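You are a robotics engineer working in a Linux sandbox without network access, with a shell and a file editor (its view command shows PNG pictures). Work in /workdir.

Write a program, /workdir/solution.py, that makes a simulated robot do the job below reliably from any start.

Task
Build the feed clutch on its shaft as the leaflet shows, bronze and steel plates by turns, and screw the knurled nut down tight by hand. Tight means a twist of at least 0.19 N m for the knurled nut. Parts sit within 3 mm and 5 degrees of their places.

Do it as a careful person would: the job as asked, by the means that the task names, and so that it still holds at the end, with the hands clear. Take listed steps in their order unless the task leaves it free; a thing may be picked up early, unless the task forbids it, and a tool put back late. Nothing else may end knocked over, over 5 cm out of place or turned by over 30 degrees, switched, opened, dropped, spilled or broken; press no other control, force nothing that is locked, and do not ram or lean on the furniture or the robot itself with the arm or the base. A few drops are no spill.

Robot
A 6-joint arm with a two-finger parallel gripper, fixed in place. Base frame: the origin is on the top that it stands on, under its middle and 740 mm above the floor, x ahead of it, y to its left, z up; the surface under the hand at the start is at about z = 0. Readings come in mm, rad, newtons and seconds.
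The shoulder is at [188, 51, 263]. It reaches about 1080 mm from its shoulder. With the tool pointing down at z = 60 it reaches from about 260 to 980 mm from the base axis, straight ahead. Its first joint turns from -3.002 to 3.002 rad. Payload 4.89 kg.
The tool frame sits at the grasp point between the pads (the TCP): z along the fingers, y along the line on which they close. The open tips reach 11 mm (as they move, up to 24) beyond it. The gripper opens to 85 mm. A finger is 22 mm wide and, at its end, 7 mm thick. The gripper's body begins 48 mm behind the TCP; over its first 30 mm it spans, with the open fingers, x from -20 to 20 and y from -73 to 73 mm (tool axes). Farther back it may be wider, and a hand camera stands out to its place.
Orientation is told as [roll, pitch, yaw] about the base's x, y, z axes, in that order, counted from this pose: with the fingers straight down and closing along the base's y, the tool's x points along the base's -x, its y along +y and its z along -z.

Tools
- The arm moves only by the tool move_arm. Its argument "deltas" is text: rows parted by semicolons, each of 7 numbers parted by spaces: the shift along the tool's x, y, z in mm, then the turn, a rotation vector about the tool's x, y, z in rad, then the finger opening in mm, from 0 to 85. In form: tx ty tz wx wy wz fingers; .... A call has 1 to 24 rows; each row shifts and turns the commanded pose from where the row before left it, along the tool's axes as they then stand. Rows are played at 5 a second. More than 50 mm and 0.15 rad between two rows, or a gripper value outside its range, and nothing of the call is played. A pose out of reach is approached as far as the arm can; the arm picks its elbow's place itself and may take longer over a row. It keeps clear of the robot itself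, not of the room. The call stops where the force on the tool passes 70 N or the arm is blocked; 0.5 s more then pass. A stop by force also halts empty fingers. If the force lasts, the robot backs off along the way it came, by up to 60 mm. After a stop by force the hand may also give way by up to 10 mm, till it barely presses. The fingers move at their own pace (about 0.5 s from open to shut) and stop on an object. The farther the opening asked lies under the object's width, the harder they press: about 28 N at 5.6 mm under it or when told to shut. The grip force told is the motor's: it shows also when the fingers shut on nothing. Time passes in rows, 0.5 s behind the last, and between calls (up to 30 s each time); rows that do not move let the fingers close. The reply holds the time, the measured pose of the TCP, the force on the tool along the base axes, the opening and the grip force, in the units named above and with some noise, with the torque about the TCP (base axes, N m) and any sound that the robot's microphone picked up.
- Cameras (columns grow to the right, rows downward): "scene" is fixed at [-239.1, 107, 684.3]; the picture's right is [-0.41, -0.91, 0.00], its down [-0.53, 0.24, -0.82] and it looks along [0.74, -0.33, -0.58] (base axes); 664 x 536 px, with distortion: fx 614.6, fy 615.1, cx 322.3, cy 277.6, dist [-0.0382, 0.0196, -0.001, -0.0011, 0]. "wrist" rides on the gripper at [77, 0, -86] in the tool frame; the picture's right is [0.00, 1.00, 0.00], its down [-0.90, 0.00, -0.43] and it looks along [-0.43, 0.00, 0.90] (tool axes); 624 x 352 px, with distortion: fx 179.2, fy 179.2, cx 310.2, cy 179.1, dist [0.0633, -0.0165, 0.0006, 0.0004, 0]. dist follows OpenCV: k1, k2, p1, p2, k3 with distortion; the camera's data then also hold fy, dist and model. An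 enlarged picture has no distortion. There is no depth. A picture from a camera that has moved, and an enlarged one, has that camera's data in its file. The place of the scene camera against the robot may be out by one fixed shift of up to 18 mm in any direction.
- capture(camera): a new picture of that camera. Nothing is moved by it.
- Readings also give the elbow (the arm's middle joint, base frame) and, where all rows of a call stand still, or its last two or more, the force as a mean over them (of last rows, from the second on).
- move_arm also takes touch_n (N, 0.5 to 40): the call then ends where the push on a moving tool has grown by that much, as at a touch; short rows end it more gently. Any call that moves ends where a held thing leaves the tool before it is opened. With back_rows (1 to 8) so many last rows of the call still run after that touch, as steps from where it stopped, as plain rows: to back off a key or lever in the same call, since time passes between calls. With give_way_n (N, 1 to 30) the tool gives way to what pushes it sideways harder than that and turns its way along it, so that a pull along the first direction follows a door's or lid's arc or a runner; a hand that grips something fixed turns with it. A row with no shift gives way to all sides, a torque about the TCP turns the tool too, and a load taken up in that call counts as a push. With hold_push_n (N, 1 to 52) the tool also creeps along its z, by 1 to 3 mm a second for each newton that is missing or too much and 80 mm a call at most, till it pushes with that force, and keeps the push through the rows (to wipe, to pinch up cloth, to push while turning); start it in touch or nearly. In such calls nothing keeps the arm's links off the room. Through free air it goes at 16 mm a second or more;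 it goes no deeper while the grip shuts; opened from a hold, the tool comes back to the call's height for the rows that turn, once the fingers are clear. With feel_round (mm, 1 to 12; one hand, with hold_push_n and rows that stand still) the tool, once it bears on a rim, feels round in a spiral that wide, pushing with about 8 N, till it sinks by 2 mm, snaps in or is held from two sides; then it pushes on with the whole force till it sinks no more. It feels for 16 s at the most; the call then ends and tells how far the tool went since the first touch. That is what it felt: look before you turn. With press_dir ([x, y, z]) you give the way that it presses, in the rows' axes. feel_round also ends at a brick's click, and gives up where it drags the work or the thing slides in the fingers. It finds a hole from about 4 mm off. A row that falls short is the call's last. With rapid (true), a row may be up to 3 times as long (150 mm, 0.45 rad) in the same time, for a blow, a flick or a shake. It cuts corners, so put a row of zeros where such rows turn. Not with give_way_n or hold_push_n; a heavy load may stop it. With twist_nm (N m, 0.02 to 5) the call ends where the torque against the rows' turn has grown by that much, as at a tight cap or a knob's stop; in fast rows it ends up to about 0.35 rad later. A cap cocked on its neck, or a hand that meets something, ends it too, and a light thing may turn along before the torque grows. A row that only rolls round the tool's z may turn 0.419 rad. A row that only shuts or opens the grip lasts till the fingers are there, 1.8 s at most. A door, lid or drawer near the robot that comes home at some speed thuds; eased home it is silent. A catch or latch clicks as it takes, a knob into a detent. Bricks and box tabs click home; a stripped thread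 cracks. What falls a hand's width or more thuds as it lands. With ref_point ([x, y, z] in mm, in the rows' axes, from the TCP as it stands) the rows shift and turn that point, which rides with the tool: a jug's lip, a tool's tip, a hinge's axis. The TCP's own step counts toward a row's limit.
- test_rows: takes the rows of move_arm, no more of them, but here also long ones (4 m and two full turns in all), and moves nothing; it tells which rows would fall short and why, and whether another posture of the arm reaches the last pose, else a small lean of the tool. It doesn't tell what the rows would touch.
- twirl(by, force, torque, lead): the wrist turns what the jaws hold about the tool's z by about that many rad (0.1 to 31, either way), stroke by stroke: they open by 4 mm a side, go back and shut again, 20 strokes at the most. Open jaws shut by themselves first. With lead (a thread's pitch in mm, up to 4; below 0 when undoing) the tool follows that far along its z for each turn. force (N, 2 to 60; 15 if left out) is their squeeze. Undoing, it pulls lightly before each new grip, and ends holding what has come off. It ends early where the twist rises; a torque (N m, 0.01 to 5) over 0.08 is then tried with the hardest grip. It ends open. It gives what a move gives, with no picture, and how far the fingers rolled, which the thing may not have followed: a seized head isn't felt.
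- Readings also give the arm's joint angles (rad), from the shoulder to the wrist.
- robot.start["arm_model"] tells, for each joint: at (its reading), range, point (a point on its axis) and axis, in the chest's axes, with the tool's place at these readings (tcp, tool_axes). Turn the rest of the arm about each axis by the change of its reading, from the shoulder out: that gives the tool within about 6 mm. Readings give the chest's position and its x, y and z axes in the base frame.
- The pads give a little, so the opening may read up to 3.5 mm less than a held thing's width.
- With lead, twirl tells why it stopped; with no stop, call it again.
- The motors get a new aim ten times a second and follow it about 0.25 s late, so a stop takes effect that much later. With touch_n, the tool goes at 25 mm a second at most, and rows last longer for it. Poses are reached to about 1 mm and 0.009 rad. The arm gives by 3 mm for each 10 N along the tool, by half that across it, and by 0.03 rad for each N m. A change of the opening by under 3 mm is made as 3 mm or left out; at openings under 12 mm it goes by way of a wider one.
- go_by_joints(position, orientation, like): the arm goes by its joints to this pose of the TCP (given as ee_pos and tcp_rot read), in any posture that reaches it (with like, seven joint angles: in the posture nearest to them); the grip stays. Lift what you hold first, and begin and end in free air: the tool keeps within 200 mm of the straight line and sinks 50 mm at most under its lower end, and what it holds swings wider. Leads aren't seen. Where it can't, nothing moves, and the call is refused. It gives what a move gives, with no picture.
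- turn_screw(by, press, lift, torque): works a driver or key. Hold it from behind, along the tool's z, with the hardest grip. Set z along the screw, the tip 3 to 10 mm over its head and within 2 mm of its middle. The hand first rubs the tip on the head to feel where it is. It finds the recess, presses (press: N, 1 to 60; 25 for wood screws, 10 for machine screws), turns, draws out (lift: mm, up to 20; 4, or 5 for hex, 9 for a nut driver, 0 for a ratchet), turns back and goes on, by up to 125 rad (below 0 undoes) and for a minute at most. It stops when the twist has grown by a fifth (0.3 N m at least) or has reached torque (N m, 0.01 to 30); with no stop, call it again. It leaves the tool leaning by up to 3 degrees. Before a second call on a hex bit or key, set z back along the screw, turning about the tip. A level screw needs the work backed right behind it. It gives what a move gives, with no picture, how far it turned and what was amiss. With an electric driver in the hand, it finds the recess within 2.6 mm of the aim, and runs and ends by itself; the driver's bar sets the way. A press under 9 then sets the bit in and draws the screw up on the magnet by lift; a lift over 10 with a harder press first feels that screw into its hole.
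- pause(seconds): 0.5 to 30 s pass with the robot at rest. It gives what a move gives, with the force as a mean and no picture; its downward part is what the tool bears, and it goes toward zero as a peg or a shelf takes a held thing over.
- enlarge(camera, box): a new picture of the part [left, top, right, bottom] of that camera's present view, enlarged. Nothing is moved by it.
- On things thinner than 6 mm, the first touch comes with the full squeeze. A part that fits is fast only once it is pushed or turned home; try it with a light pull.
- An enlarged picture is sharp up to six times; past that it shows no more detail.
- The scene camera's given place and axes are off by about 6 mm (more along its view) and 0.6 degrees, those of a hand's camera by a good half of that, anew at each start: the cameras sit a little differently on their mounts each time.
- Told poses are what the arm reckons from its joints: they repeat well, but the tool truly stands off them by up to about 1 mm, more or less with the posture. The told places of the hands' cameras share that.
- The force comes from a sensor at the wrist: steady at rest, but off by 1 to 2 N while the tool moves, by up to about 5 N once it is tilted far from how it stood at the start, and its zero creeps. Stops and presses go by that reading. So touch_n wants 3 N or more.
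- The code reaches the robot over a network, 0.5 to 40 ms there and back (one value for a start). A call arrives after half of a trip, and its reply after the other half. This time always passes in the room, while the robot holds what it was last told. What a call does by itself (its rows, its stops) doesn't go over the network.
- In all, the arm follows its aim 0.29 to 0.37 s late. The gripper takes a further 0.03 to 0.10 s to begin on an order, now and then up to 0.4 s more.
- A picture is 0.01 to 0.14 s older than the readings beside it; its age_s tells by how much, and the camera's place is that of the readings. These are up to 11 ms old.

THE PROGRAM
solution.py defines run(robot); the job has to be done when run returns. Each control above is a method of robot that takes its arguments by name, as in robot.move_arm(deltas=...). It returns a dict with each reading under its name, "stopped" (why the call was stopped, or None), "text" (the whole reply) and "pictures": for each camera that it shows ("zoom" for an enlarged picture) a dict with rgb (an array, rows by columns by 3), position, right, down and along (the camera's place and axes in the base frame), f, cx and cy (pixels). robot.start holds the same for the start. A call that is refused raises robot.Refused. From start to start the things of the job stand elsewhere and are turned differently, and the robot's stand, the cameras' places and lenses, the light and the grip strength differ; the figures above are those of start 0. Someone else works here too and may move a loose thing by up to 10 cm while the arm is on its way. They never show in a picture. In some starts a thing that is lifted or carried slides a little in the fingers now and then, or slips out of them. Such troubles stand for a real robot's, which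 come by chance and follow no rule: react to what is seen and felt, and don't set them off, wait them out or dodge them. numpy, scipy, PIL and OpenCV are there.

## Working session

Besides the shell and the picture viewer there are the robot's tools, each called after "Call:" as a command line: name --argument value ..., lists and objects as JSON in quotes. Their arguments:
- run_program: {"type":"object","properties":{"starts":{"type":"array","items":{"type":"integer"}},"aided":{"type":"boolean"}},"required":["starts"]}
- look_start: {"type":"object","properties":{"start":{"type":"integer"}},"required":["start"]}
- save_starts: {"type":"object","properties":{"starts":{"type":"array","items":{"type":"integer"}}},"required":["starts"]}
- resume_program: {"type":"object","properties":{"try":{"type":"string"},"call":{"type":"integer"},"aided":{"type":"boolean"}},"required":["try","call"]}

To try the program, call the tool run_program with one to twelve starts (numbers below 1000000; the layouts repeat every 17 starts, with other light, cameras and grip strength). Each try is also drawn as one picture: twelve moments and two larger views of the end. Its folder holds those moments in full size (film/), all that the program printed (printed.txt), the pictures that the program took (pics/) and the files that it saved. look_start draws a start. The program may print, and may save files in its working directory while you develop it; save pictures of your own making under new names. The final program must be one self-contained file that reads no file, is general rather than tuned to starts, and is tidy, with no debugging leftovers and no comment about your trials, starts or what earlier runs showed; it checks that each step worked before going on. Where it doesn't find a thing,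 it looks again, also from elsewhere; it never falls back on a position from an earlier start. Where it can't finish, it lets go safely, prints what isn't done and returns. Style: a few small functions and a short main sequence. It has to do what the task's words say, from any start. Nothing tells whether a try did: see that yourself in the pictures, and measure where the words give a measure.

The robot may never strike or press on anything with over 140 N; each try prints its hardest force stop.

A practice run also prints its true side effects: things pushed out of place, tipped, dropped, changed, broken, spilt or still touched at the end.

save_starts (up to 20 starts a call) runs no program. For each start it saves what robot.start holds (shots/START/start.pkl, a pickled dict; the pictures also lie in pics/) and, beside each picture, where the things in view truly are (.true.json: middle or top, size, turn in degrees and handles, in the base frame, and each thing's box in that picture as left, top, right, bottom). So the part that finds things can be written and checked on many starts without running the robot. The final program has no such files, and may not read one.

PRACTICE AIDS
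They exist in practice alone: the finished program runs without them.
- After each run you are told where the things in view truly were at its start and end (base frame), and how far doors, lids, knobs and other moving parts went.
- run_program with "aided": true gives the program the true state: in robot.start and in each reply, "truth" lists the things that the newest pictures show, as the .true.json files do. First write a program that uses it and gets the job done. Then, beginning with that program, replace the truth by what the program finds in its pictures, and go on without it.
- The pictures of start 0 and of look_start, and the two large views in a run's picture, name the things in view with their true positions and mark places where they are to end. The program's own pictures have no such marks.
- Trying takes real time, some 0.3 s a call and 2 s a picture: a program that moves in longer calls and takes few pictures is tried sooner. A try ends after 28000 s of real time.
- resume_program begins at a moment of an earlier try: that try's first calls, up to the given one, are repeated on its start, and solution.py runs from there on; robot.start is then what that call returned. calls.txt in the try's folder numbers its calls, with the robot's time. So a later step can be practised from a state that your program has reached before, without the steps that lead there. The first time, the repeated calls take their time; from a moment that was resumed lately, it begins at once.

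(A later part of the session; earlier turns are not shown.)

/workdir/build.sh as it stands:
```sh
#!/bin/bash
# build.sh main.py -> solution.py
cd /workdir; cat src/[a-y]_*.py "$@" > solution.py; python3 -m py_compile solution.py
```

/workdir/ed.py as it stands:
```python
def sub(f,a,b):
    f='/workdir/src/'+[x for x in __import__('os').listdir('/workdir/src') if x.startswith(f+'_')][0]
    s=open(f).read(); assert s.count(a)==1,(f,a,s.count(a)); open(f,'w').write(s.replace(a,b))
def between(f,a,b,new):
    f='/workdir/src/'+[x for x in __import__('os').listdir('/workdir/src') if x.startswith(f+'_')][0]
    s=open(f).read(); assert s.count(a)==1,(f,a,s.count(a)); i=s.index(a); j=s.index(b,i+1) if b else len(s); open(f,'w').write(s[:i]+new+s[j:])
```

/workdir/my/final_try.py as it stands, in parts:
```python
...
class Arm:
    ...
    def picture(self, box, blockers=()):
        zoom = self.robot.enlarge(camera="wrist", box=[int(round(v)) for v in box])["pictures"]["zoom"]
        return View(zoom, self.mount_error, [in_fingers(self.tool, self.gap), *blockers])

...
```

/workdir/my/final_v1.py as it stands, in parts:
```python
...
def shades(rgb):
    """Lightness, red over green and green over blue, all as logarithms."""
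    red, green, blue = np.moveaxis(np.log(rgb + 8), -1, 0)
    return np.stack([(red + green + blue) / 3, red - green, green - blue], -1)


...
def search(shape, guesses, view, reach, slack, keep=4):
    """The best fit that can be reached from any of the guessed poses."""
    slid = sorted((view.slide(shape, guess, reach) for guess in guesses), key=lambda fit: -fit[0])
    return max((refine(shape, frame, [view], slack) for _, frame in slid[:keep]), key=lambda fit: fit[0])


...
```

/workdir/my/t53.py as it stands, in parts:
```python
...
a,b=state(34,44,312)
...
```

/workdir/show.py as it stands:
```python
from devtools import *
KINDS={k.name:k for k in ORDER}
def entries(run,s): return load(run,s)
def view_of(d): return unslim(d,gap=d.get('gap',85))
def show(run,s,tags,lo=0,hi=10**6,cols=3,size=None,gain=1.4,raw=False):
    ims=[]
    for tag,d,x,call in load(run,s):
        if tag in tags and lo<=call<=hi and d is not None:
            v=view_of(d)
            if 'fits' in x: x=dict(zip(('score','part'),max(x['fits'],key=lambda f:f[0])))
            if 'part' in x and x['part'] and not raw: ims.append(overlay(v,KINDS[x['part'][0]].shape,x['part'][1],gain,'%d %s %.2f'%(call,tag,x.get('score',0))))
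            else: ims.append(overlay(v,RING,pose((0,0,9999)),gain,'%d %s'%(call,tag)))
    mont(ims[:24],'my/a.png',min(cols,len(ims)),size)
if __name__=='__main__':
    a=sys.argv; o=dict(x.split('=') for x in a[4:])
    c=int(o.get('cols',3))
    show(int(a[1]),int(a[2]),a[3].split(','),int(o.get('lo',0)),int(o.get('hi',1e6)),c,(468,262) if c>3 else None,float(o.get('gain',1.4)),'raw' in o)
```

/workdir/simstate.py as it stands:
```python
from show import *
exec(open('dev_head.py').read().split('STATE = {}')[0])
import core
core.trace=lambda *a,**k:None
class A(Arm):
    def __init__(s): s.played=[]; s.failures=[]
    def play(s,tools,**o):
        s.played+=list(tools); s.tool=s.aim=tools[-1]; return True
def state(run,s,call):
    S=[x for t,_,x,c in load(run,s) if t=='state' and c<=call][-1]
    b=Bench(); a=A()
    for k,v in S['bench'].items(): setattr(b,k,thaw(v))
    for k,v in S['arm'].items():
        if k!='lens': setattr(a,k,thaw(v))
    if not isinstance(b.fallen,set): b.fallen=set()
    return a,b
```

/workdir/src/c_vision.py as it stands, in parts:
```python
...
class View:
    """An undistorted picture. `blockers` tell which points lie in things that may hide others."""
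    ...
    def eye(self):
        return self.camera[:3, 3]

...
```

View /workdir/my/ends.png

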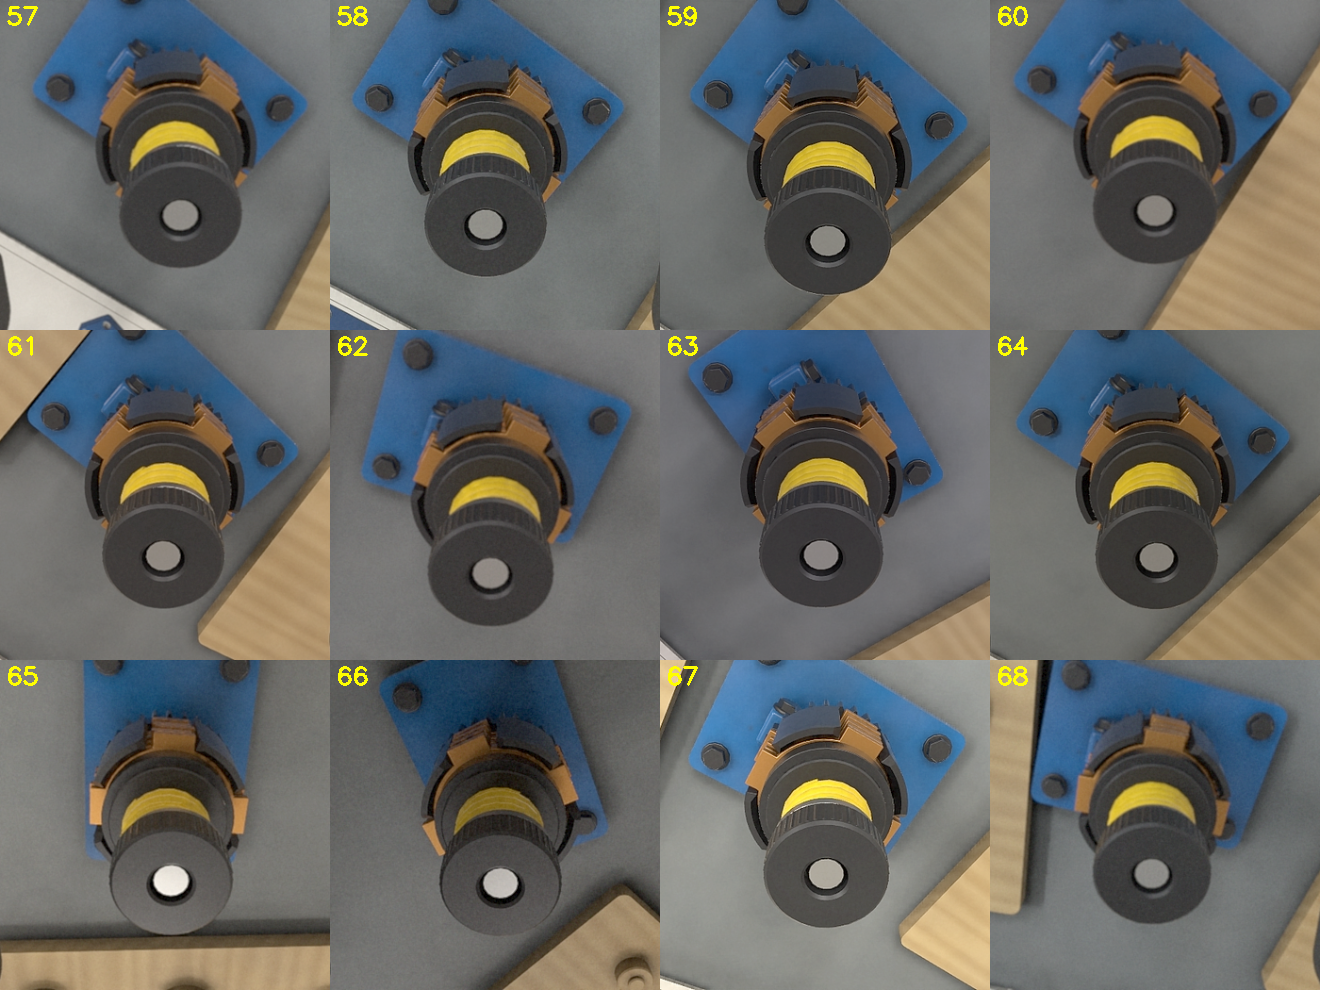

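Call:
run_program --starts '[69,70,71,72,73,1234,20517,88811,345678,500009,731113,999331]'

```text
start 69: the program ran to its end; ended at 839 s after 463 calls; force stops 0; side effects: none; picture: runs/050_start69/film.png
truly, at the start (base frame, mm): thrust ring middle [863.0, -459.0, 26.0], turned 172.0 degrees; clutch drum middle [699.0, -448.0, 38.0], turned -30.0 degrees; splined hub middle [989.0, -435.0, 21.0], turned -84.0 degrees; lugged bronze plate middle [888.0, -281.0, 26.0], turned 156.0 degrees; splined steel plate middle [391.0, -152.0, 26.0], turned -166.0 degrees; lugged bronze plate middle [797.0, -268.0, 26.0], turned 164.0 degrees; splined steel plate middle [299.0, -148.0, 26.0], turned -132.0 degrees; lugged bronze plate middle [706.0, -255.0, 26.0], turned 172.0 degrees; lugged bronze plate middle [875.0, -370.0, 26.0], turned 180.0 degrees; splined steel plate middle [387.0, -242.0, 26.0], turned -64.0 degrees; lugged bronze plate middle [784.0, -357.0, 26.0], turned -172.0 degrees; pressure plate middle [298.0, -291.0, 21.0], turned -52.0 degrees; spring collar middle [382.0, -332.0, 27.0], turned 177.0 degrees; knurled nut middle [270.0, -376.0, 14.0], turned -99.0 degrees
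truly, at the end (base frame, mm): clutch drum middle [570.0, -325.0, 62.0], turned 0.0 degrees; lugged bronze plate middle [570.0, -325.0, 79.0], turned 179.0 degrees; lugged bronze plate middle [570.0, -325.0, 66.0], turned -180.0 degrees; lugged bronze plate middle [569.0, -325.0, 54.0], turned 179.0 degrees; lugged bronze plate middle [570.0, -326.0, 73.0], turned 179.0 degrees; lugged bronze plate middle [570.0, -325.0, 60.0], turned 180.0 degrees; pressure plate middle [570.0, -325.0, 87.0], turned 2.0 degrees; clutch spring middle [569.0, -324.0, 105.0], turned -60.0 degrees; spring collar middle [569.0, -325.0, 119.0], turned -169.0 degrees; knurled nut middle [570.0, -325.0, 130.0], turned -52.0 degrees; parts board middle [785.0, -352.0, 14.0], turned 172.0 degrees; leaflet middle [586.0, -628.0, 133.0], turned -179.0 degrees; parts board middle [295.0, -233.0, 14.0], turned 177.0 degrees
Setback: the steel plate slipped out of the fingers.
The clutch is built and its nut is tight.

start 70: the program ran to its end; ended at 339 s after 499 calls; force stops 0; side effects: none; picture: runs/050_start70/film.png
truly, at the start (base frame, mm): thrust ring middle [939.0, -321.0, 26.0], turned -159.0 degrees; clutch drum middle [948.0, -397.0, 24.0], turned 99.0 degrees; splined hub middle [706.0, -353.0, 35.0], turned 66.0 degrees; lugged bronze plate middle [875.0, -153.0, 26.0], turned -175.0 degrees; splined steel plate middle [444.0, -150.0, 26.0], turned -160.0 degrees; lugged bronze plate middle [789.0, -185.0, 26.0], turned -167.0 degrees; splined steel plate middle [353.0, -154.0, 26.0], turned -126.0 degrees; lugged bronze plate middle [703.0, -218.0, 26.0], turned -159.0 degrees; splined steel plate middle [261.0, -158.0, 26.0], turned -92.0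 degrees; lugged bronze plate middle [907.0, -237.0, 26.0], turned -151.0 degrees; splined steel plate middle [448.0, -240.0, 26.0], turned -58.0 degrees; lugged bronze plate middle [821.0, -270.0, 26.0], turned -143.0 degrees; pressure plate middle [333.0, -243.0, 21.0], turned -47.0 degrees; clutch spring middle [235.0, -320.0, 26.0], turned 93.0 degrees; spring collar middle [452.0, -330.0, 27.0], turned -177.0 degrees; knurled nut middle [306.0, -528.0, 7.0], turned 126.0 degrees
truly, at the end (base frame, mm): thrust ring middle [939.0, -321.0, 26.0], turned -159.0 degrees; clutch drum middle [948.0, -397.0, 24.0], turned 99.0 degrees; splined hub middle [706.0, -353.0, 35.0], turned 66.0 degrees; lugged bronze plate middle [875.0, -153.0, 26.0], turned -175.0 degrees; splined steel plate middle [444.0, -150.0, 26.0], turned -160.0 degrees; lugged bronze plate middle [789.0, -185.0, 26.0], turned -167.0 degrees; splined steel plate middle [353.0, -154.0, 26.0], turned -126.0 degrees; lugged bronze plate middle [703.0, -218.0, 26.0], turned -159.0 degrees; splined steel plate middle [261.0, -158.0, 26.0], turned -92.0 degrees; lugged bronze plate middle [907.0, -237.0, 26.0], turned -151.0 degrees; splined steel plate middle [448.0, -240.0, 26.0], turned -58.0 degrees; lugged bronze plate middle [821.0, -270.0, 26.0], turned -143.0 degrees; pressure plate middle [333.0, -243.0, 21.0], turned -47.0 degrees; clutch spring middle [235.0, -320.0, 26.0], turned 93.0 degrees; spring collar middle [452.0, -330.0, 27.0], turned -177.0 degrees; knurled nut middle [306.0, -528.0, 7.0], turned 126.0 degrees
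Setback: the parts boards or the leaflet are not to be seen.
Setback: a place to look from is out of reach.
Setback: a place to look from is out of reach.
Setback: a place to look from is out of reach.
Setback: a place to look from is out of reach.
Setback: a place to look from is out of reach.
Setback: a place to look from is out of reach.
Setback: a place to look from is out of reach.
Setback: a place to look from is out of reach.
Setback: a place to look from is out of reach.
Setback: a place to look from is out of reach.
Setback: a place to look from is out of reach.
Not done: fit the thrust ring, fit the clutch drum, fit the splined hub, fit the bronze plate, fit the steel plate, fit the bronze plate, fit the steel plate, fit the bronze plate, fit the steel plate, fit the bronze plate, fit the steel plate, fit the bronze plate, fit the pressure plate, fit the clutch spring, fit the spring collar, fit the knurled nut, tighten the knurled nut.

start 71: the program ran to its end; ended at 712 s after 392 calls; force stops 0; side effects: none; picture: runs/050_start71/film.png
truly, at the start (base frame, mm): thrust ring middle [952.0, -342.0, 26.0], turned -164.0 degrees; clutch drum middle [716.0, -358.0, 38.0], turned 22.0 degrees; splined hub middle [863.0, -525.0, 21.0], turned 64.0 degrees; lugged bronze plate middle [901.0, -170.0, 26.0], turned -180.0 degrees; splined steel plate middle [474.0, -199.0, 26.0], turned 178.0 degrees; lugged bronze plate middle [813.0, -195.0, 26.0], turned -172.0 degrees; splined steel plate middle [387.0, -168.0, 26.0], turned -148.0 degrees; lugged bronze plate middle [725.0, -221.0, 26.0], turned -164.0 degrees; splined steel plate middle [300.0, -138.0, 26.0], turned -114.0 degrees; lugged bronze plate middle [926.0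, -256.0, 26.0], turned -156.0 degrees; splined steel plate middle [444.0, -284.0, 26.0], turned -80.0 degrees; lugged bronze plate middle [838.0, -282.0, 26.0], turned -148.0 degrees; pressure plate middle [314.0, -248.0, 21.0], turned 80.0 degrees; clutch spring middle [271.0, -319.0, 26.0], turned -127.0 degrees; spring collar middle [415.0, -369.0, 27.0], turned 161.0 degrees; knurled nut middle [359.0, -368.0, 21.0], turned -6.0 degrees
truly, at the end (base frame, mm): clutch drum middle [570.0, -325.0, 62.0], turned 5.0 degrees; lugged bronze plate middle [571.0, -325.0, 79.0], turned -175.0 degrees; lugged bronze plate middle [570.0, -325.0, 66.0], turned -176.0 degrees; lugged bronze plate middle [570.0, -325.0, 54.0], turned -177.0 degrees; lugged bronze plate middle [570.0, -325.0, 73.0], turned -177.0 degrees; lugged bronze plate middle [570.0, -324.0, 60.0], turned -175.0 degrees; pressure plate middle [570.0, -325.0, 87.0], turned 122.0 degrees; clutch spring middle [569.0, -324.0, 105.0], turned -91.0 degrees; spring collar middle [570.0, -325.0, 119.0], turned 165.0 degrees; knurled nut middle [570.0, -325.0, 130.0], turned 10.0 degrees; leaflet middle [535.0, -588.0, 133.0], turned -170.0 degrees; parts board middle [359.0, -249.0, 14.0], turned 161.0 degrees; parts board middle [837.0, -277.0, 14.0], turned -164.0 degrees
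The clutch is built and its nut is tight.

start 72: the program ran to its end; ended at 780 s after 438 calls; force stops 0; side effects: none; picture: runs/050_start72/film.png
truly, at the start (base frame, mm): thrust ring middle [877.0, -358.0, 26.0], turned -177.0 degrees; clutch drum middle [884.0, -484.0, 24.0], turned 125.0 degrees; splined hub middle [557.0, -389.0, 21.0], turned 165.0 degrees; lugged bronze plate middle [867.0, -178.0, 26.0], turned 167.0 degrees; splined steel plate middle [396.0, -182.0, 26.0], turned 180.0 degrees; lugged bronze plate middle [775.0, -183.0, 26.0], turned 175.0 degrees; splined steel plate middle [308.0, -155.0, 26.0], turned -146.0 degrees; lugged bronze plate middle [684.0, -188.0, 26.0], turned -177.0 degrees; splined steel plate middle [220.0, -128.0, 26.0], turned -112.0 degrees; lugged bronze plate middle [872.0, -268.0, 26.0], turned -169.0 degrees; splined steel plate middle [369.0, -268.0, 26.0], turned -78.0 degrees; lugged bronze plate middle [780.0, -273.0, 26.0], turned -161.0 degrees; pressure plate middle [209.0, -266.0, 21.0], turned 69.0 degrees; clutch spring middle [120.0, -227.0, 12.0], turned 95.0 degrees; spring collar middle [343.0, -354.0, 27.0], turned 163.0 degrees; knurled nut middle [238.0, -475.0, 7.0], turned -165.0 degrees
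truly, at the end (base frame, mm): clutch drum middle [520.0, -275.0, 62.0], turned 88.0 degrees; lugged bronze plate middle [521.0, -275.0, 79.0], turned 177.0 degrees; lugged bronze plate middle [521.0, -275.0, 66.0], turned 176.0 degrees; lugged bronze plate middle [520.0, -276.0, 54.0], turned 177.0 degrees; splined steel plate middle [520.0, -275.0, 76.0], turned -64.0 degrees; lugged bronze plate middle [520.0, -276.0, 73.0], turned 177.0 degrees; lugged bronze plate middle [519.0, -276.0, 60.0], turned 176.0 degrees; pressure plate middle [520.0, -275.0, 87.0], turned 116.0 degrees; clutch spring middle [519.0, -275.0, 106.0], turned -24.0 degrees; spring collar middle [520.0, -275.0, 119.0], turned -172.0 degrees; knurled nut middle [520.0, -275.0, 130.0], turned -120.0 degrees; leaflet middle [531.0, -555.0, 133.0], turned -179.0 degrees; parts board middle [283.0, -236.0, 14.0], turned 163.0 degrees; parts board middle [780.0, -268.0, 14.0], turned -177.0 degrees
Setback: the fingers met something on the way to the clutch spring.
The clutch is built and its nut is tight.

start 73: the program ran to its end; ended at 729 s after 419 calls; force stops 0; side effects: none; picture: runs/050_start73/film.png
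truly, at the start (base frame, mm): thrust ring middle [862.0, -325.0, 26.0], turned -157.0 degrees; clutch drum middle [658.0, -313.0, 38.0], turned -157.0 degrees; splined hub middle [594.0, -379.0, 21.0], turned -15.0 degrees; lugged bronze plate middle [792.0, -159.0, 26.0], turned -173.0 degrees; splined steel plate middle [308.0, -274.0, 26.0], turned -160.0 degrees; lugged bronze plate middle [707.0, -195.0, 26.0], turned -165.0 degrees; splined steel plate middle [216.0, -279.0, 26.0], turned -126.0 degrees; lugged bronze plate middle [623.0, -230.0, 26.0], turned -157.0 degrees; splined steel plate middle [124.0, -283.0, 26.0], turned -92.0 degrees; lugged bronze plate middle [827.0, -242.0, 26.0], turned -149.0 degrees; splined steel plate middle [312.0, -364.0, 26.0], turned -58.0 degrees; lugged bronze plate middle [742.0, -277.0, 26.0], turned -141.0 degrees; pressure plate middle [175.0, -372.0, 21.0], turned -133.0 degrees; clutch spring middle [230.0, -188.0, 12.0], turned -31.0 degrees; spring collar middle [317.0, -454.0, 27.0], turned -177.0 degrees; knurled nut middle [210.0, -487.0, 21.0], turned -167.0 degrees
truly, at the end (base frame, mm): clutch drum middle [470.0, -325.0, 62.0], turned 180.0 degrees; lugged bronze plate middle [470.0, -325.0, 73.0], turned 178.0 degrees; lugged bronze plate middle [470.0, -325.0, 60.0], turned 177.0 degrees; lugged bronze plate middle [471.0, -325.0, 54.0], turned 179.0 degrees; lugged bronze plate middle [470.0, -325.0, 79.0], turned 179.0 degrees; lugged bronze plate middle [470.0, -325.0, 66.0], turned 177.0 degrees; pressure plate middle [470.0, -325.0, 87.0], turned -60.0 degrees; clutch spring middle [469.0, -325.0, 105.0], turned -56.0 degrees; spring collar middle [470.0, -325.0, 119.0], turned -159.0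 degrees; knurled nut middle [470.0, -325.0, 130.0], turned -134.0 degrees; leaflet middle [470.0, -614.0, 133.0], turned 180.0 degrees; parts board middle [220.0, -364.0, 14.0], turned -177.0 degrees; parts board middle [740.0, -273.0, 14.0], turned -157.0 degrees
Setback: the fingers did not close on the clutch spring.
The clutch is built and its nut is tight.

start 1234: the program ran to its end; ended at 852 s after 466 calls; force stops 0; side effects: none; picture: runs/050_start1234/film.png
truly, at the start (base frame, mm): thrust ring middle [894.0, -330.0, 26.0], turned -168.0 degrees; clutch drum middle [712.0, -381.0, 38.0], turned -51.0 degrees; splined hub middle [996.0, -342.0, 21.0], turned -83.0 degrees; lugged bronze plate middle [857.0, -154.0, 26.0], turned 176.0 degrees; splined steel plate middle [463.0, -186.0, 26.0], turned -164.0 degrees; lugged bronze plate middle [767.0, -173.0, 26.0], turned -176.0 degrees; splined steel plate middle [371.0, -185.0, 26.0], turned -130.0 degrees; lugged bronze plate middle [677.0, -191.0, 26.0], turned -168.0 degrees; splined steel plate middle [279.0, -184.0, 26.0], turned -96.0 degrees; lugged bronze plate middle [875.0, -242.0, 26.0], turned -160.0 degrees; splined steel plate middle [462.0, -276.0, 26.0], turned -62.0 degrees; lugged bronze plate middle [785.0, -261.0, 26.0], turned -152.0 degrees; pressure plate middle [370.0, -275.0, 21.0], turned 179.0 degrees; clutch spring middle [306.0, -311.0, 26.0], turned 129.0 degrees; spring collar middle [461.0, -366.0, 27.0], turned 179.0 degrees; knurled nut middle [343.0, -407.0, 17.0], turned 169.0 degrees
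truly, at the end (base frame, mm): clutch drum middle [570.0, -325.0, 62.0], turned -89.0 degrees; lugged bronze plate middle [569.0, -325.0, 79.0], turned 89.0 degrees; lugged bronze plate middle [570.0, -325.0, 66.0], turned 179.0 degrees; lugged bronze plate middle [570.0, -325.0, 54.0], turned 178.0 degrees; splined steel plate middle [570.0, -325.0, 76.0], turned -64.0 degrees; lugged bronze plate middle [569.0, -325.0, 73.0], turned 179.0 degrees; lugged bronze plate middle [570.0, -325.0, 60.0], turned 178.0 degrees; pressure plate middle [570.0, -325.0, 88.0], turned -122.0 degrees; clutch spring middle [569.0, -324.0, 106.0], turned 149.0 degrees; spring collar middle [570.0, -325.0, 120.0], turned -121.0 degrees; knurled nut middle [570.0, -325.0, 130.0], turned -150.0 degrees; parts board middle [369.0, -270.0, 14.0], turned 179.0 degrees; leaflet middle [460.0, -610.0, 133.0], turned 179.0 degrees; parts board middle [784.0, -256.0, 14.0], turned -168.0 degrees
Setback: the bronze plate slipped out of the fingers.
Setback: the bronze plate slipped out of the fingers.
Setback: the spring collar slipped out of the fingers.
The clutch is built and its nut is tight.

start 20517: the program ran to its end; ended at 727 s after 401 calls; force stops 0; side effects: none; picture: runs/050_start20517/film.png
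truly, at the start (base frame, mm): thrust ring middle [116.0, 545.0, 26.0], turned -45.0 degrees; clutch drum middle [325.0, 274.0, 24.0], turned 112.0 degrees; splined hub middle [-72.0, 317.0, 21.0], turned 31.0 degrees; lugged bronze plate middle [-12.0, 418.0, 26.0], turned -61.0 degrees; splined steel plate middle [319.0, -52.0, 26.0], turned -3.0 degrees; lugged bronze plate middle [53.0, 353.0, 26.0], turned -53.0 degrees; splined steel plate middle [405.0, -83.0, 26.0], turned 31.0 degrees; lugged bronze plate middle [118.0, 288.0, 26.0], turned -45.0 degrees; splined steel plate middle [492.0, -115.0, 26.0], turned 65.0 degrees; lugged bronze plate middle [52.0, 481.0, 26.0], turned -37.0 degrees; splined steel plate middle [350.0, 33.0, 26.0], turned 99.0 degrees; lugged bronze plate middle [117.0, 416.0, 26.0], turned -29.0 degrees; pressure plate middle [436.0, 1.0, 21.0], turned -20.0 degrees; clutch spring middle [240.0, 141.0, 18.0], turned 4.0 degrees; spring collar middle [381.0, 117.0, 27.0], turned -20.0 degrees; knurled nut middle [496.0, 53.0, 21.0], turned -103.0 degrees
truly, at the end (base frame, mm): clutch drum middle [251.0, 208.0, 62.0], turned 44.0 degrees; lugged bronze plate middle [252.0, 209.0, 73.0], turned -135.0 degrees; lugged bronze plate middle [251.0, 208.0, 60.0], turned -137.0 degrees; lugged bronze plate middle [251.0, 209.0, 54.0], turned -42.0 degrees; splined steel plate middle [251.0, 209.0, 76.0], turned 137.0 degrees; lugged bronze plate middle [251.0, 208.0, 79.0], turned -45.0 degrees; lugged bronze plate middle [251.0, 209.0, 66.0], turned -44.0 degrees; pressure plate middle [251.0, 209.0, 88.0], turned 19.0 degrees; clutch spring middle [250.0, 209.0, 106.0], turned 75.0 degrees; spring collar middle [251.0, 209.0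, 120.0], turned 1.0 degrees; knurled nut middle [251.0, 209.0, 130.0], turned -75.0 degrees; leaflet middle [460.0, 419.0, 133.0], turned -46.0 degrees; parts board middle [114.0, 413.0, 14.0], turned -45.0 degrees; parts board middle [434.0, -3.0, 14.0], turned -20.0 degrees
The clutch is built and its nut is tight.

start 88811: the program ran to its end; ended at 747 s after 408 calls; force stops 0; side effects: none; picture: runs/050_start88811/film.png
truly, at the start (base frame, mm): thrust ring middle [952.0, -343.0, 26.0], turned -164.0 degrees; clutch drum middle [716.0, -358.0, 38.0], turned 22.0 degrees; splined hub middle [863.0, -525.0, 21.0], turned 64.0 degrees; lugged bronze plate middle [901.0, -170.0, 26.0], turned -180.0 degrees; splined steel plate middle [474.0, -199.0, 26.0], turned 178.0 degrees; lugged bronze plate middle [813.0, -196.0, 26.0], turned -172.0 degrees; splined steel plate middle [387.0, -168.0, 26.0], turned -148.0 degrees; lugged bronze plate middle [725.0, -221.0, 26.0], turned -164.0 degrees; splined steel plate middle [300.0, -138.0, 26.0], turned -114.0 degrees; lugged bronze plate middle [926.0, -256.0, 26.0], turned -156.0 degrees; splined steel plate middle [444.0, -284.0, 26.0], turned -80.0 degrees; lugged bronze plate middle [838.0, -282.0, 26.0], turned -148.0 degrees; pressure plate middle [314.0, -248.0, 21.0], turned 80.0 degrees; clutch spring middle [271.0, -319.0, 26.0], turned -127.0 degrees; spring collar middle [415.0, -369.0, 27.0], turned 161.0 degrees; knurled nut middle [359.0, -368.0, 21.0], turned -6.0 degrees
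truly, at the end (base frame, mm): clutch drum middle [570.0, -325.0, 62.0], turned -4.0 degrees; lugged bronze plate middle [570.0, -325.0, 79.0], turned 176.0 degrees; lugged bronze plate middle [570.0, -325.0, 67.0], turned 178.0 degrees; lugged bronze plate middle [570.0, -325.0, 54.0], turned 178.0 degrees; lugged bronze plate middle [570.0, -325.0, 73.0], turned 176.0 degrees; lugged bronze plate middle [570.0, -326.0, 60.0], turned 177.0 degrees; pressure plate middle [570.0, -325.0, 88.0], turned 118.0 degrees; clutch spring middle [570.0, -324.0, 106.0], turned -89.0 degrees; spring collar middle [570.0, -325.0, 120.0], turned 165.0 degrees; knurled nut middle [570.0, -325.0, 130.0], turned 24.0 degrees; leaflet middle [535.0, -588.0, 133.0], turned -170.0 degrees; parts board middle [359.0, -249.0, 14.0], turned 161.0 degrees; parts board middle [837.0, -277.0, 14.0], turned -164.0 degrees
Setback: the splined hub has moved.
The clutch is built and its nut is tight.

start 345678: the program ran to its end; ended at 799 s after 439 calls; force stops 0; side effects: none; picture: runs/050_start345678/film.png
truly, at the start (base frame, mm): thrust ring middle [864.0, -394.0, 26.0], turned 175.0 degrees; clutch drum middle [945.0, -409.0, 24.0], turned -70.0 degrees; splined hub middle [637.0, -376.0, 35.0], turned -137.0 degrees; lugged bronze plate middle [879.0, -214.0, 26.0], turned 159.0 degrees; splined steel plate middle [399.0, -184.0, 26.0], turned -158.0 degrees; lugged bronze plate middle [787.0, -207.0, 26.0], turned 167.0 degrees; splined steel plate middle [307.0, -192.0, 26.0], turned -124.0 degrees; lugged bronze plate middle [696.0, -199.0, 26.0], turned 175.0 degrees; splined steel plate middle [216.0, -201.0, 26.0], turned -90.0 degrees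; lugged bronze plate middle [872.0, -304.0, 26.0], turned -177.0 degrees; splined steel plate middle [407.0, -274.0, 26.0], turned -56.0 degrees; lugged bronze plate middle [780.0, -296.0, 26.0], turned -169.0 degrees; pressure plate middle [274.0, -360.0, 21.0], turned -145.0 degrees; clutch spring middle [111.0, -335.0, 12.0], turned -101.0 degrees; spring collar middle [415.0, -363.0, 27.0], turned -175.0 degrees; knurled nut middle [299.0, -420.0, 15.0], turned 82.0 degrees
truly, at the end (base frame, mm): clutch drum middle [520.0, -275.0, 62.0], turned -97.0 degrees; lugged bronze plate middle [520.0, -274.0, 79.0], turned 172.0 degrees; lugged bronze plate middle [520.0, -275.0, 66.0], turned 175.0 degrees; splined steel plate middle [519.0, -275.0, 70.0], turned -123.0 degrees; lugged bronze plate middle [520.0, -275.0, 54.0], turned 175.0 degrees; lugged bronze plate middle [520.0, -275.0, 73.0], turned 172.0 degrees; lugged bronze plate middle [520.0, -275.0, 60.0], turned 174.0 degrees; pressure plate middle [520.0, -275.0, 87.0], turned -63.0 degrees; clutch spring middle [520.0, -275.0, 105.0], turned -87.0 degrees; spring collar middle [521.0, -275.0, 119.0], turned -150.0 degrees; knurled nut middle [520.0, -275.0, 130.0], turned 86.0 degrees; parts board middle [315.0, -277.0, 14.0], turned -175.0 degrees; leaflet middle [448.0, -563.0, 133.0], turned -179.0 degrees; parts board middle [780.0, -291.0, 14.0], turned 175.0 degrees
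Setback: the clutch drum has moved.
Setback: the steel plate slipped out of the fingers.
Setback: the knurled nut slipped out of the fingers.
The clutch is built and its nut is tight.

start 500009: the program ran to its end; ended at 856 s after 480 calls; force stops 0; side effects: none; picture: runs/050_start500009/film.png
truly, at the start (base frame, mm): thrust ring middle [862.0, -325.0, 26.0], turned -157.0 degrees; clutch drum middle [658.0, -313.0, 38.0], turned -157.0 degrees; splined hub middle [594.0, -379.0, 21.0], turned -15.0 degrees; lugged bronze plate middle [792.0, -159.0, 26.0], turned -173.0 degrees; splined steel plate middle [308.0, -274.0, 26.0], turned -160.0 degrees; lugged bronze plate middle [707.0, -195.0, 26.0], turned -165.0 degrees; splined steel plate middle [216.0, -279.0, 26.0], turned -126.0 degrees; lugged bronze plate middle [623.0, -230.0, 26.0], turned -157.0 degrees; splined steel plate middle [124.0, -283.0, 26.0], turned -92.0 degrees; lugged bronze plate middle [827.0, -242.0, 26.0], turned -149.0 degrees; splined steel plate middle [312.0, -364.0, 26.0], turned -58.0 degrees; lugged bronze plate middle [742.0, -277.0, 26.0], turned -141.0 degrees; pressure plate middle [175.0, -372.0, 21.0], turned -133.0 degrees; clutch spring middle [230.0, -188.0, 12.0], turned -31.0 degrees; spring collar middle [317.0, -454.0, 27.0], turned -177.0 degrees; knurled nut middle [210.0, -487.0, 21.0], turned -167.0 degrees
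truly, at the end (base frame, mm): clutch drum middle [470.0, -325.0, 62.0], turned -179.0 degrees; lugged bronze plate middle [470.0, -325.0, 73.0], turned -180.0 degrees; lugged bronze plate middle [470.0, -325.0, 60.0], turned -179.0 degrees; lugged bronze plate middle [469.0, -326.0, 54.0], turned -179.0 degrees; lugged bronze plate middle [470.0, -325.0, 79.0], turned -180.0 degrees; lugged bronze plate middle [469.0, -325.0, 66.0], turned -178.0 degrees; pressure plate middle [470.0, -325.0, 88.0], turned 3.0 degrees; clutch spring middle [469.0, -325.0, 106.0], turned -17.0 degrees; spring collar middle [470.0, -325.0, 120.0], turned -157.0 degrees; knurled nut middle [470.0, -325.0, 130.0], turned -136.0 degrees; leaflet middle [470.0, -614.0, 133.0], turned 180.0 degrees; parts board middle [220.0, -364.0, 14.0], turned -177.0 degrees; parts board middle [740.0, -273.0, 14.0], turned -157.0 degrees
Setback: the splined hub slipped out of the fingers.
Setback: the steel plate slipped out of the fingers.
Setback: the steel plate slipped out of the fingers.
Setback: the steel plate slipped out of the fingers.
The clutch is built and its nut is tight.

start 731113: the program ran to its end; ended at 932 s after 523 calls; force stops 0; side effects: none; picture: runs/050_start731113/film.png
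truly, at the start (base frame, mm): thrust ring middle [896.0, -266.0, 26.0], turned -161.0 degrees; clutch drum middle [681.0, -315.0, 38.0], turned 167.0 degrees; splined hub middle [963.0, -320.0, 21.0], turned -120.0 degrees; lugged bronze plate middle [836.0, -96.0, 26.0], turned -177.0 degrees; splined steel plate middle [377.0, -220.0, 26.0], turned -163.0 degrees; lugged bronze plate middle [749.0, -127.0, 26.0], turned -169.0 degrees; splined steel plate middle [285.0, -220.0, 26.0], turned -129.0 degrees; lugged bronze plate middle [663.0, -157.0, 26.0], turned -161.0 degrees; lugged bronze plate middle [866.0, -181.0, 26.0], turned -153.0 degrees; splined steel plate middle [377.0, -310.0, 26.0], turned -61.0 degrees; lugged bronze plate middle [779.0, -211.0, 26.0], turned -145.0 degrees; pressure plate middle [285.0, -310.0, 21.0], turned 180.0 degrees; clutch spring middle [259.0, -146.0, 12.0], turned -60.0 degrees; spring collar middle [377.0, -400.0, 27.0], turned 180.0 degrees; knurled nut middle [267.0, -459.0, 7.0], turned 167.0 degrees
truly, at the end (base frame, mm): clutch drum middle [520.0, -275.0, 62.0], turned 179.0 degrees; lugged bronze plate middle [520.0, -275.0, 66.0], turned 91.0 degrees; lugged bronze plate middle [520.0, -275.0, 54.0], turned 89.0 degrees; lugged bronze plate middle [521.0, -275.0, 79.0], turned -90.0 degrees; splined steel plate middle [520.0, -275.0, 76.0], turned -61.0 degrees; lugged bronze plate middle [520.0, -276.0, 60.0], turned 179.0 degrees; lugged bronze plate middle [520.0, -275.0, 73.0], turned -91.0 degrees; pressure plate middle [520.0, -275.0, 87.0], turned -118.0 degrees; clutch spring middle [520.0, -275.0, 105.0], turned -49.0 degrees; spring collar middle [521.0, -275.0, 119.0], turned -149.0 degrees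; knurled nut middle [520.0, -275.0, 130.0], turned -151.0 degrees; leaflet middle [527.0, -580.0, 133.0], turned 180.0 degrees; parts board middle [285.0, -305.0, 14.0], turned -180.0 degrees; parts board middle [778.0, -207.0, 14.0], turned -161.0 degrees
Setback: the bronze plate slipped out of the fingers.
Setback: the bronze plate slipped out of the fingers.
Setback: the bronze plate slipped out of the fingers.
Setback: the bronze plate slipped out of the fingers.
Setback: the bronze plate slipped out of the fingers.
Setback: the clutch spring has moved.
The clutch is built and its nut is tight.

start 999331: the program ran to its end; ended at 832 s after 492 calls; force stops 0; side effects: none; picture: runs/050_start999331/film.png
truly, at the start (base frame, mm): thrust ring middle [952.0, -342.0, 26.0], turned -164.0 degrees; clutch drum middle [716.0, -358.0, 38.0], turned 22.0 degrees; splined hub middle [863.0, -525.0, 21.0], turned 64.0 degrees; lugged bronze plate middle [901.0, -170.0, 26.0], turned -180.0 degrees; splined steel plate middle [474.0, -199.0, 26.0], turned 178.0 degrees; lugged bronze plate middle [813.0, -195.0, 26.0], turned -172.0 degrees; splined steel plate middle [387.0, -168.0, 26.0], turned -148.0 degrees; lugged bronze plate middle [725.0, -221.0, 26.0], turned -164.0 degrees; splined steel plate middle [300.0, -138.0, 26.0], turned -114.0 degrees; lugged bronze plate middle [926.0, -256.0, 26.0], turned -156.0 degrees; splined steel plate middle [444.0, -284.0, 26.0], turned -80.0 degrees; lugged bronze plate middle [838.0, -282.0, 26.0], turned -148.0 degrees; pressure plate middle [314.0, -248.0, 21.0], turned 80.0 degrees; clutch spring middle [271.0, -319.0, 26.0], turned -127.0 degrees; spring collar middle [415.0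, -369.0, 27.0], turned 161.0 degrees; knurled nut middle [359.0, -368.0, 21.0], turned -6.0 degrees
truly, at the end (base frame, mm): clutch drum middle [570.0, -325.0, 62.0], turned 2.0 degrees; lugged bronze plate middle [570.0, -325.0, 79.0], turned -179.0 degrees; lugged bronze plate middle [570.0, -326.0, 67.0], turned -180.0 degrees; lugged bronze plate middle [571.0, -326.0, 54.0], turned -179.0 degrees; lugged bronze plate middle [570.0, -326.0, 73.0], turned -179.0 degrees; lugged bronze plate middle [570.0, -325.0, 60.0], turned 180.0 degrees; pressure plate middle [570.0, -325.0, 88.0], turned 116.0 degrees; clutch spring middle [569.0, -325.0, 106.0], turned -97.0 degrees; spring collar middle [570.0, -325.0, 120.0], turned 163.0 degrees; knurled nut middle [570.0, -325.0, 130.0], turned 22.0 degrees; leaflet middle [535.0, -588.0, 133.0], turned -170.0 degrees; parts board middle [359.0, -249.0, 14.0], turned 161.0 degrees; parts board middle [837.0, -277.0, 14.0], turned -164.0 degrees
Setback: the steel plate slipped out of the fingers.
Setback: the steel plate slipped out of the fingers.
The clutch is built and its nut is tight.
```

```bash
cd /workdir && head -70 runs/050_start70/calls.txt | awk '{printf "%s:%s ", $1, substr($4,1,3)}'; echo; python3 - <<'E'
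import glob,cv2,numpy as np
F=sorted(glob.glob('runs/050_start70/pics/*.png'))[:20]
T=[]
for f in F:
    im=cv2.resize(cv2.imread(f),(352,198)); cv2.putText(im,f.split('/')[-1][:9],(4,18),0,0.55,(0,255,255),2); T.append(im)
cv2.imwrite('my/a.png',np.vstack([np.hstack(T[i:i+4]) for i in range(0,20,4)]))
E
```

```text
1:mov 2:enl 3:mov 4:enl 5:enl 6:enl 7:mov 8:enl 9:enl 10:enl 11:mov 12:enl 13:enl 14:enl 15:mov 16:enl 17:enl 18:enl 19:mov 20:mov 21:enl 22:mov 23:enl 24:enl 25:enl 26:mov 27:enl 28:enl 29:enl 30:mov 31:enl 32:enl 33:enl 34:mov 35:enl 36:enl 37:enl 38:mov 39:enl 40:enl 41:mov 42:enl 43:enl 44:mov 45:enl 46:enl 47:mov 48:enl 49:enl 50:mov 51:mov 52:enl 53:enl 54:enl 55:mov 56:enl 57:enl 58:enl 59:mov 60:enl 61:enl 62:enl 63:enl 64:enl 65:enl 66:enl 67:enl 68:enl 69:mov 70:enl 
```

View /workdir/my/a.png

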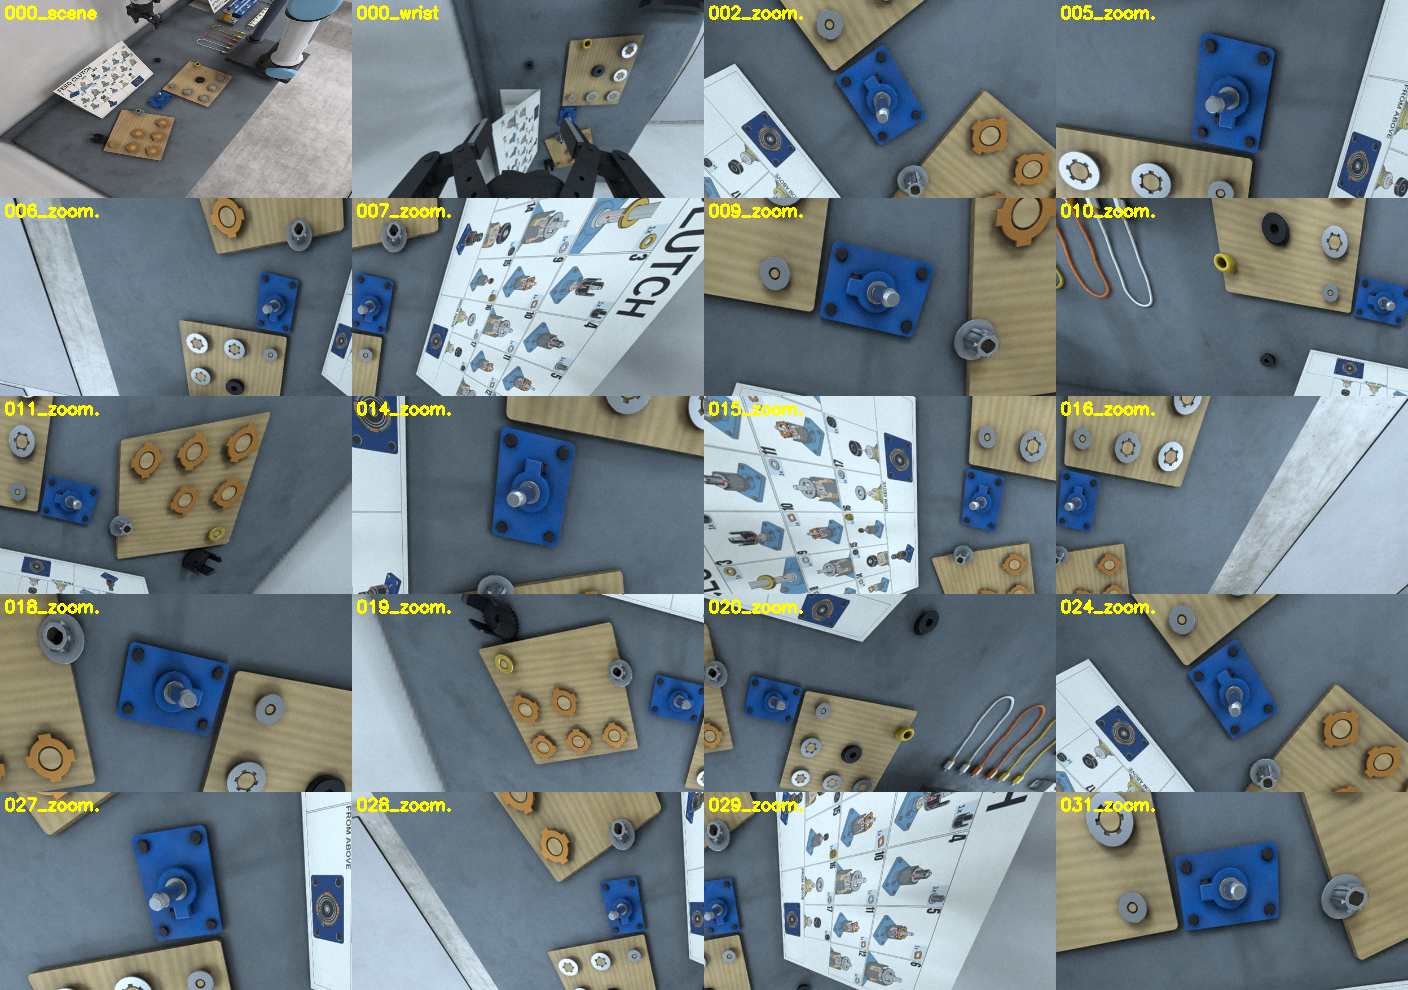

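```bash
cd /workdir && cat > t44.py <<'E'
import glob,cv2,numpy as np,re,json,sys
sys.path.insert(0,'my')
import final_v1 as S
seen={}
for d in sorted(glob.glob('runs/0[2-5]*_start*')):
    s=int(d.split('start')[1]); Z=sorted(glob.glob(d+'/pics/*_zoom.png'))
    if len(Z)>14 and glob.glob(d+'/pics/000_wrist.png') and re.search(r'/00[1-9]_zoom',Z[0]): seen[s]=(d,Z)
rows=[]
for s,(d,Z) in sorted(seen.items()):
    rd=lambda f: np.float32(cv2.imread(f)[...,::-1])
    w=S.shades(cv2.blur(rd(d+'/pics/000_wrist.png'),(3,3))).reshape(-1,3); c=S.shades(cv2.blur(rd(d+'/pics/000_scene.png'),(3,3))).reshape(-1,3)
    z=np.vstack([S.shades(cv2.blur(rd(f),(3,3))[::4,::4]).reshape(-1,3) for f in Z[:13]])
    H,a,b=np.histogram2d(z[:,1],z[:,2],bins=100,range=[[-1,1],[-1,1]]); H=cv2.GaussianBlur(H,(0,0),1.5)
    warm=(a[:-1,None]+b[None,:-1]); H[warm>0.35]=0
    i,j=np.unravel_index(H.argmax(),H.shape)
    rows.append((s,*np.median(w[:,1:],0),a[i]+.01,b[j]+.01,*np.median(c[:,1:],0),np.median(w[:,0])))
R=np.array(rows); np.save('my/casts.npy',R); np.set_printoptions(suppress=True,precision=2,linewidth=160)
print(len(R)); o=np.argsort(R[:,3]+R[:,4]); print('start, start-picture median, mode of later pictures, scene median, light'); print(R[o[:8]]); print(R[o[-5:]])
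D=R[:,3:5]-R[:,1:3]; print('mode - start median: mean',D.mean(0),'sd',D.std(0),'min',D.min(0),'max',D.max(0))
print('scene warmth range',(R[:,5]+R[:,6]).min(),(R[:,5]+R[:,6]).max(), 'mean wrist',R[:,1:3].mean(0),'mean mode',R[:,3:5].mean(0),'mean scene',R[:,5:7].mean(0))
E
python3 t44.py
```

```text
81
start, start-picture median, mode of later pictures, scene median, light
[[70.   -0.1  -0.06 -0.15 -0.11  0.01  0.    4.77]
 [31.   -0.02  0.01 -0.07 -0.05 -0.15 -0.11  4.84]
 [72.   -0.01  0.   -0.07 -0.05 -0.05 -0.04  4.89]
 [42.    0.01 -0.03 -0.05 -0.07  0.04  0.01  4.47]
 [ 4.   -0.03  0.03 -0.09 -0.01 -0.04 -0.01  4.59]
 [ 2.   -0.01  0.02 -0.07 -0.03 -0.01  0.03  4.76]
 [20.   -0.    0.02 -0.07 -0.03 -0.03 -0.02  4.77]
 [56.    0.01 -0.01 -0.05 -0.05  0.01  0.01  4.76]]
[[88811.       0.08     0.12     0.03     0.09     0.06     0.13     4.75]
 [   30.       0.07     0.13     0.03     0.09     0.05     0.12     4.66]
 [   18.       0.08     0.09     0.05     0.07     0.03     0.07     4.77]
 [   48.       0.11     0.12     0.07     0.07     0.05     0.07     4.78]
 [   44.       0.12     0.14     0.07     0.09     0.02     0.08     4.62]]
mode - start median: mean [-0.05 -0.04] sd [0.01 0.01] min [-0.07 -0.07] max [-0.03 -0.02]
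scene warmth range -0.25342845916748047 0.1940007209777832 mean wrist [0.04 0.06] mean mode [-0.02  0.02] mean scene [0.02 0.05]
```

```bash
cd /workdir && grep -n "View(" src/* dev_head.py show.py simstate.py | cut -c1-170; python3 - <<'E'
from ed import sub
sub('c','''SIGHT_STEPS = np.r_[0.9:8:0.9, 8:60:2.0, 60:130:5.0, 130:180:8.0]

''','''SIGHT_STEPS = np.r_[0.9:8:0.9, 8:60:2.0, 60:130:5.0, 130:180:8.0]
ROOM_TINT = np.array([0.05, 0.04])


def white_balance(picture):
    """Gains for red, green and blue that take out a camera's colour cast, from its picture of the mostly grey room."""
    colours = shades(cv2.blur(np.float32(picture["rgb"]), (3, 3)))
    red, blue = np.median(colours[..., 1:], (0, 1)) - ROOM_TINT
    return np.exp([-red, 0, blue])

''')
sub('c','''    def __init__(self, picture, mount_error=np.eye(4), blockers=()):''','''    def __init__(self, picture, gains, mount_error=np.eye(4), blockers=()):''')
sub('c','''        self.rgb = np.float32(picture["rgb"])
''','''        self.rgb = np.float32(picture["rgb"] * gains)
''')
sub('d','''        self.mount_error = np.eye(4)
''','''        self.gains, self.mount_error = white_balance(self.lens), np.eye(4)
''')
sub('d','''View(zoom, self.mount_error,''','''View(zoom, self.gains, self.mount_error,''')
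sub('g','''[View(picture) for picture''','''[View(picture, white_balance(picture)) for picture''')
sub('f','''    def out_of_sight(''','''    def forget_all(self):
        """Gives up what was learnt of the bench, so that it is studied afresh."""
        self.boards, self.leaflet, self.pegs, self.loose, self.doubts = [], [], [], [], []
        self.searches += 1

    def out_of_sight(''')
sub('j','''        print(f"Setback while getting clear: {setback}.")
''','''        print(f"Setback while getting clear: {setback}.")
    if not bench.stack and not arm.held and len(arm.failures) % 3 == 0:
        bench.forget_all()
''')
E
./build.sh dev_head.py; cat src/j_main.py | sed -n 28,48p
```

```text
src/d_arm.py:289:        return View(zoom, self.mount_error, [in_fingers(self.tool, self.gap), *blockers])
src/g_survey.py:19:    views = [View(picture) for picture in arm.robot.start["pictures"].values()]
    if arm.held:
        put_down(arm, bench)
    visit(arm, bench, arm.tool[:3, 3] * (1, 1, 0) + 300 * UP, yaw_of(arm.tool @ TOOL_DOWN))


def recover(arm, bench):
    """Forgets what may no longer be true after a setback, and gets clear."""
    arm.failures.append(arm.goal)
    if bench.leaflet and len(bench.stack) < len(ORDER) and not arm.held:
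        bench.forget(bench.due())
        bench.unchecked |= bool(apart(arm.tool[:3, 3], bench.stand[:3, 3]) < 40)
    try:
        withdraw(arm, bench)
    except (Setback, arm.robot.Refused) as setback:
        print(f"Setback while getting clear: {setback}.")
    if not bench.stack and not arm.held and len(arm.failures) % 3 == 0:
        bench.forget_all()


def run(robot):
    arm, bench, steps = Arm(robot), Bench(), Counter()
```

Call:
save_starts --starts '[100,101,102,103,104,105,106,107,108,109,110,111,112,113,114,115,116,117,118,119]'

```text
shots/100: start.pkl, pics/000_scene.true.json, pics/000_wrist.true.json
shots/101: start.pkl, pics/000_scene.true.json, pics/000_wrist.true.json
shots/102: start.pkl, pics/000_scene.true.json, pics/000_wrist.true.json
shots/103: start.pkl, pics/000_scene.true.json, pics/000_wrist.true.json
shots/104: start.pkl, pics/000_scene.true.json, pics/000_wrist.true.json
shots/105: start.pkl, pics/000_scene.true.json, pics/000_wrist.true.json
shots/106: start.pkl, pics/000_scene.true.json, pics/000_wrist.true.json
shots/107: start.pkl, pics/000_scene.true.json, pics/000_wrist.true.json
shots/108: start.pkl, pics/000_scene.true.json, pics/000_wrist.true.json
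shots/109: start.pkl, pics/000_scene.true.json, pics/000_wrist.true.json
shots/110: start.pkl, pics/000_scene.true.json, pics/000_wrist.true.json
shots/111: start.pkl, pics/000_scene.true.json, pics/000_wrist.true.json
shots/112: start.pkl, pics/000_scene.true.json, pics/000_wrist.true.json
shots/113: start.pkl, pics/000_scene.true.json, pics/000_wrist.true.json
shots/114: start.pkl, pics/000_scene.true.json, pics/000_wrist.true.json
shots/115: start.pkl, pics/000_scene.true.json, pics/000_wrist.true.json
shots/116: start.pkl, pics/000_scene.true.json, pics/000_wrist.true.json
shots/117: start.pkl, pics/000_scene.true.json, pics/000_wrist.true.json
shots/118: start.pkl, pics/000_scene.true.json, pics/000_wrist.true.json
shots/119: start.pkl, pics/000_scene.true.json, pics/000_wrist.true.json
```

Call:
save_starts --starts '[120,121,122,123,124,125,126,127,128,129,130,131,132,133,134,135,136,137,138,139]'

```text
shots/120: start.pkl, pics/000_scene.true.json, pics/000_wrist.true.json
shots/121: start.pkl, pics/000_scene.true.json, pics/000_wrist.true.json
shots/122: start.pkl, pics/000_scene.true.json, pics/000_wrist.true.json
shots/123: start.pkl, pics/000_scene.true.json, pics/000_wrist.true.json
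shots/124: start.pkl, pics/000_scene.true.json, pics/000_wrist.true.json
shots/125: start.pkl, pics/000_scene.true.json, pics/000_wrist.true.json
shots/126: start.pkl, pics/000_scene.true.json, pics/000_wrist.true.json
shots/127: start.pkl, pics/000_scene.true.json, pics/000_wrist.true.json
shots/128: start.pkl, pics/000_scene.true.json, pics/000_wrist.true.json
shots/129: start.pkl, pics/000_scene.true.json, pics/000_wrist.true.json
shots/130: start.pkl, pics/000_scene.true.json, pics/000_wrist.true.json
shots/131: start.pkl, pics/000_scene.true.json, pics/000_wrist.true.json
shots/132: start.pkl, pics/000_scene.true.json, pics/000_wrist.true.json
shots/133: start.pkl, pics/000_scene.true.json, pics/000_wrist.true.json
shots/134: start.pkl, pics/000_scene.true.json, pics/000_wrist.true.json
shots/135: start.pkl, pics/000_scene.true.json, pics/000_wrist.true.json
shots/136: start.pkl, pics/000_scene.true.json, pics/000_wrist.true.json
shots/137: start.pkl, pics/000_scene.true.json, pics/000_wrist.true.json
shots/138: start.pkl, pics/000_scene.true.json, pics/000_wrist.true.json
shots/139: start.pkl, pics/000_scene.true.json, pics/000_wrist.true.json
```

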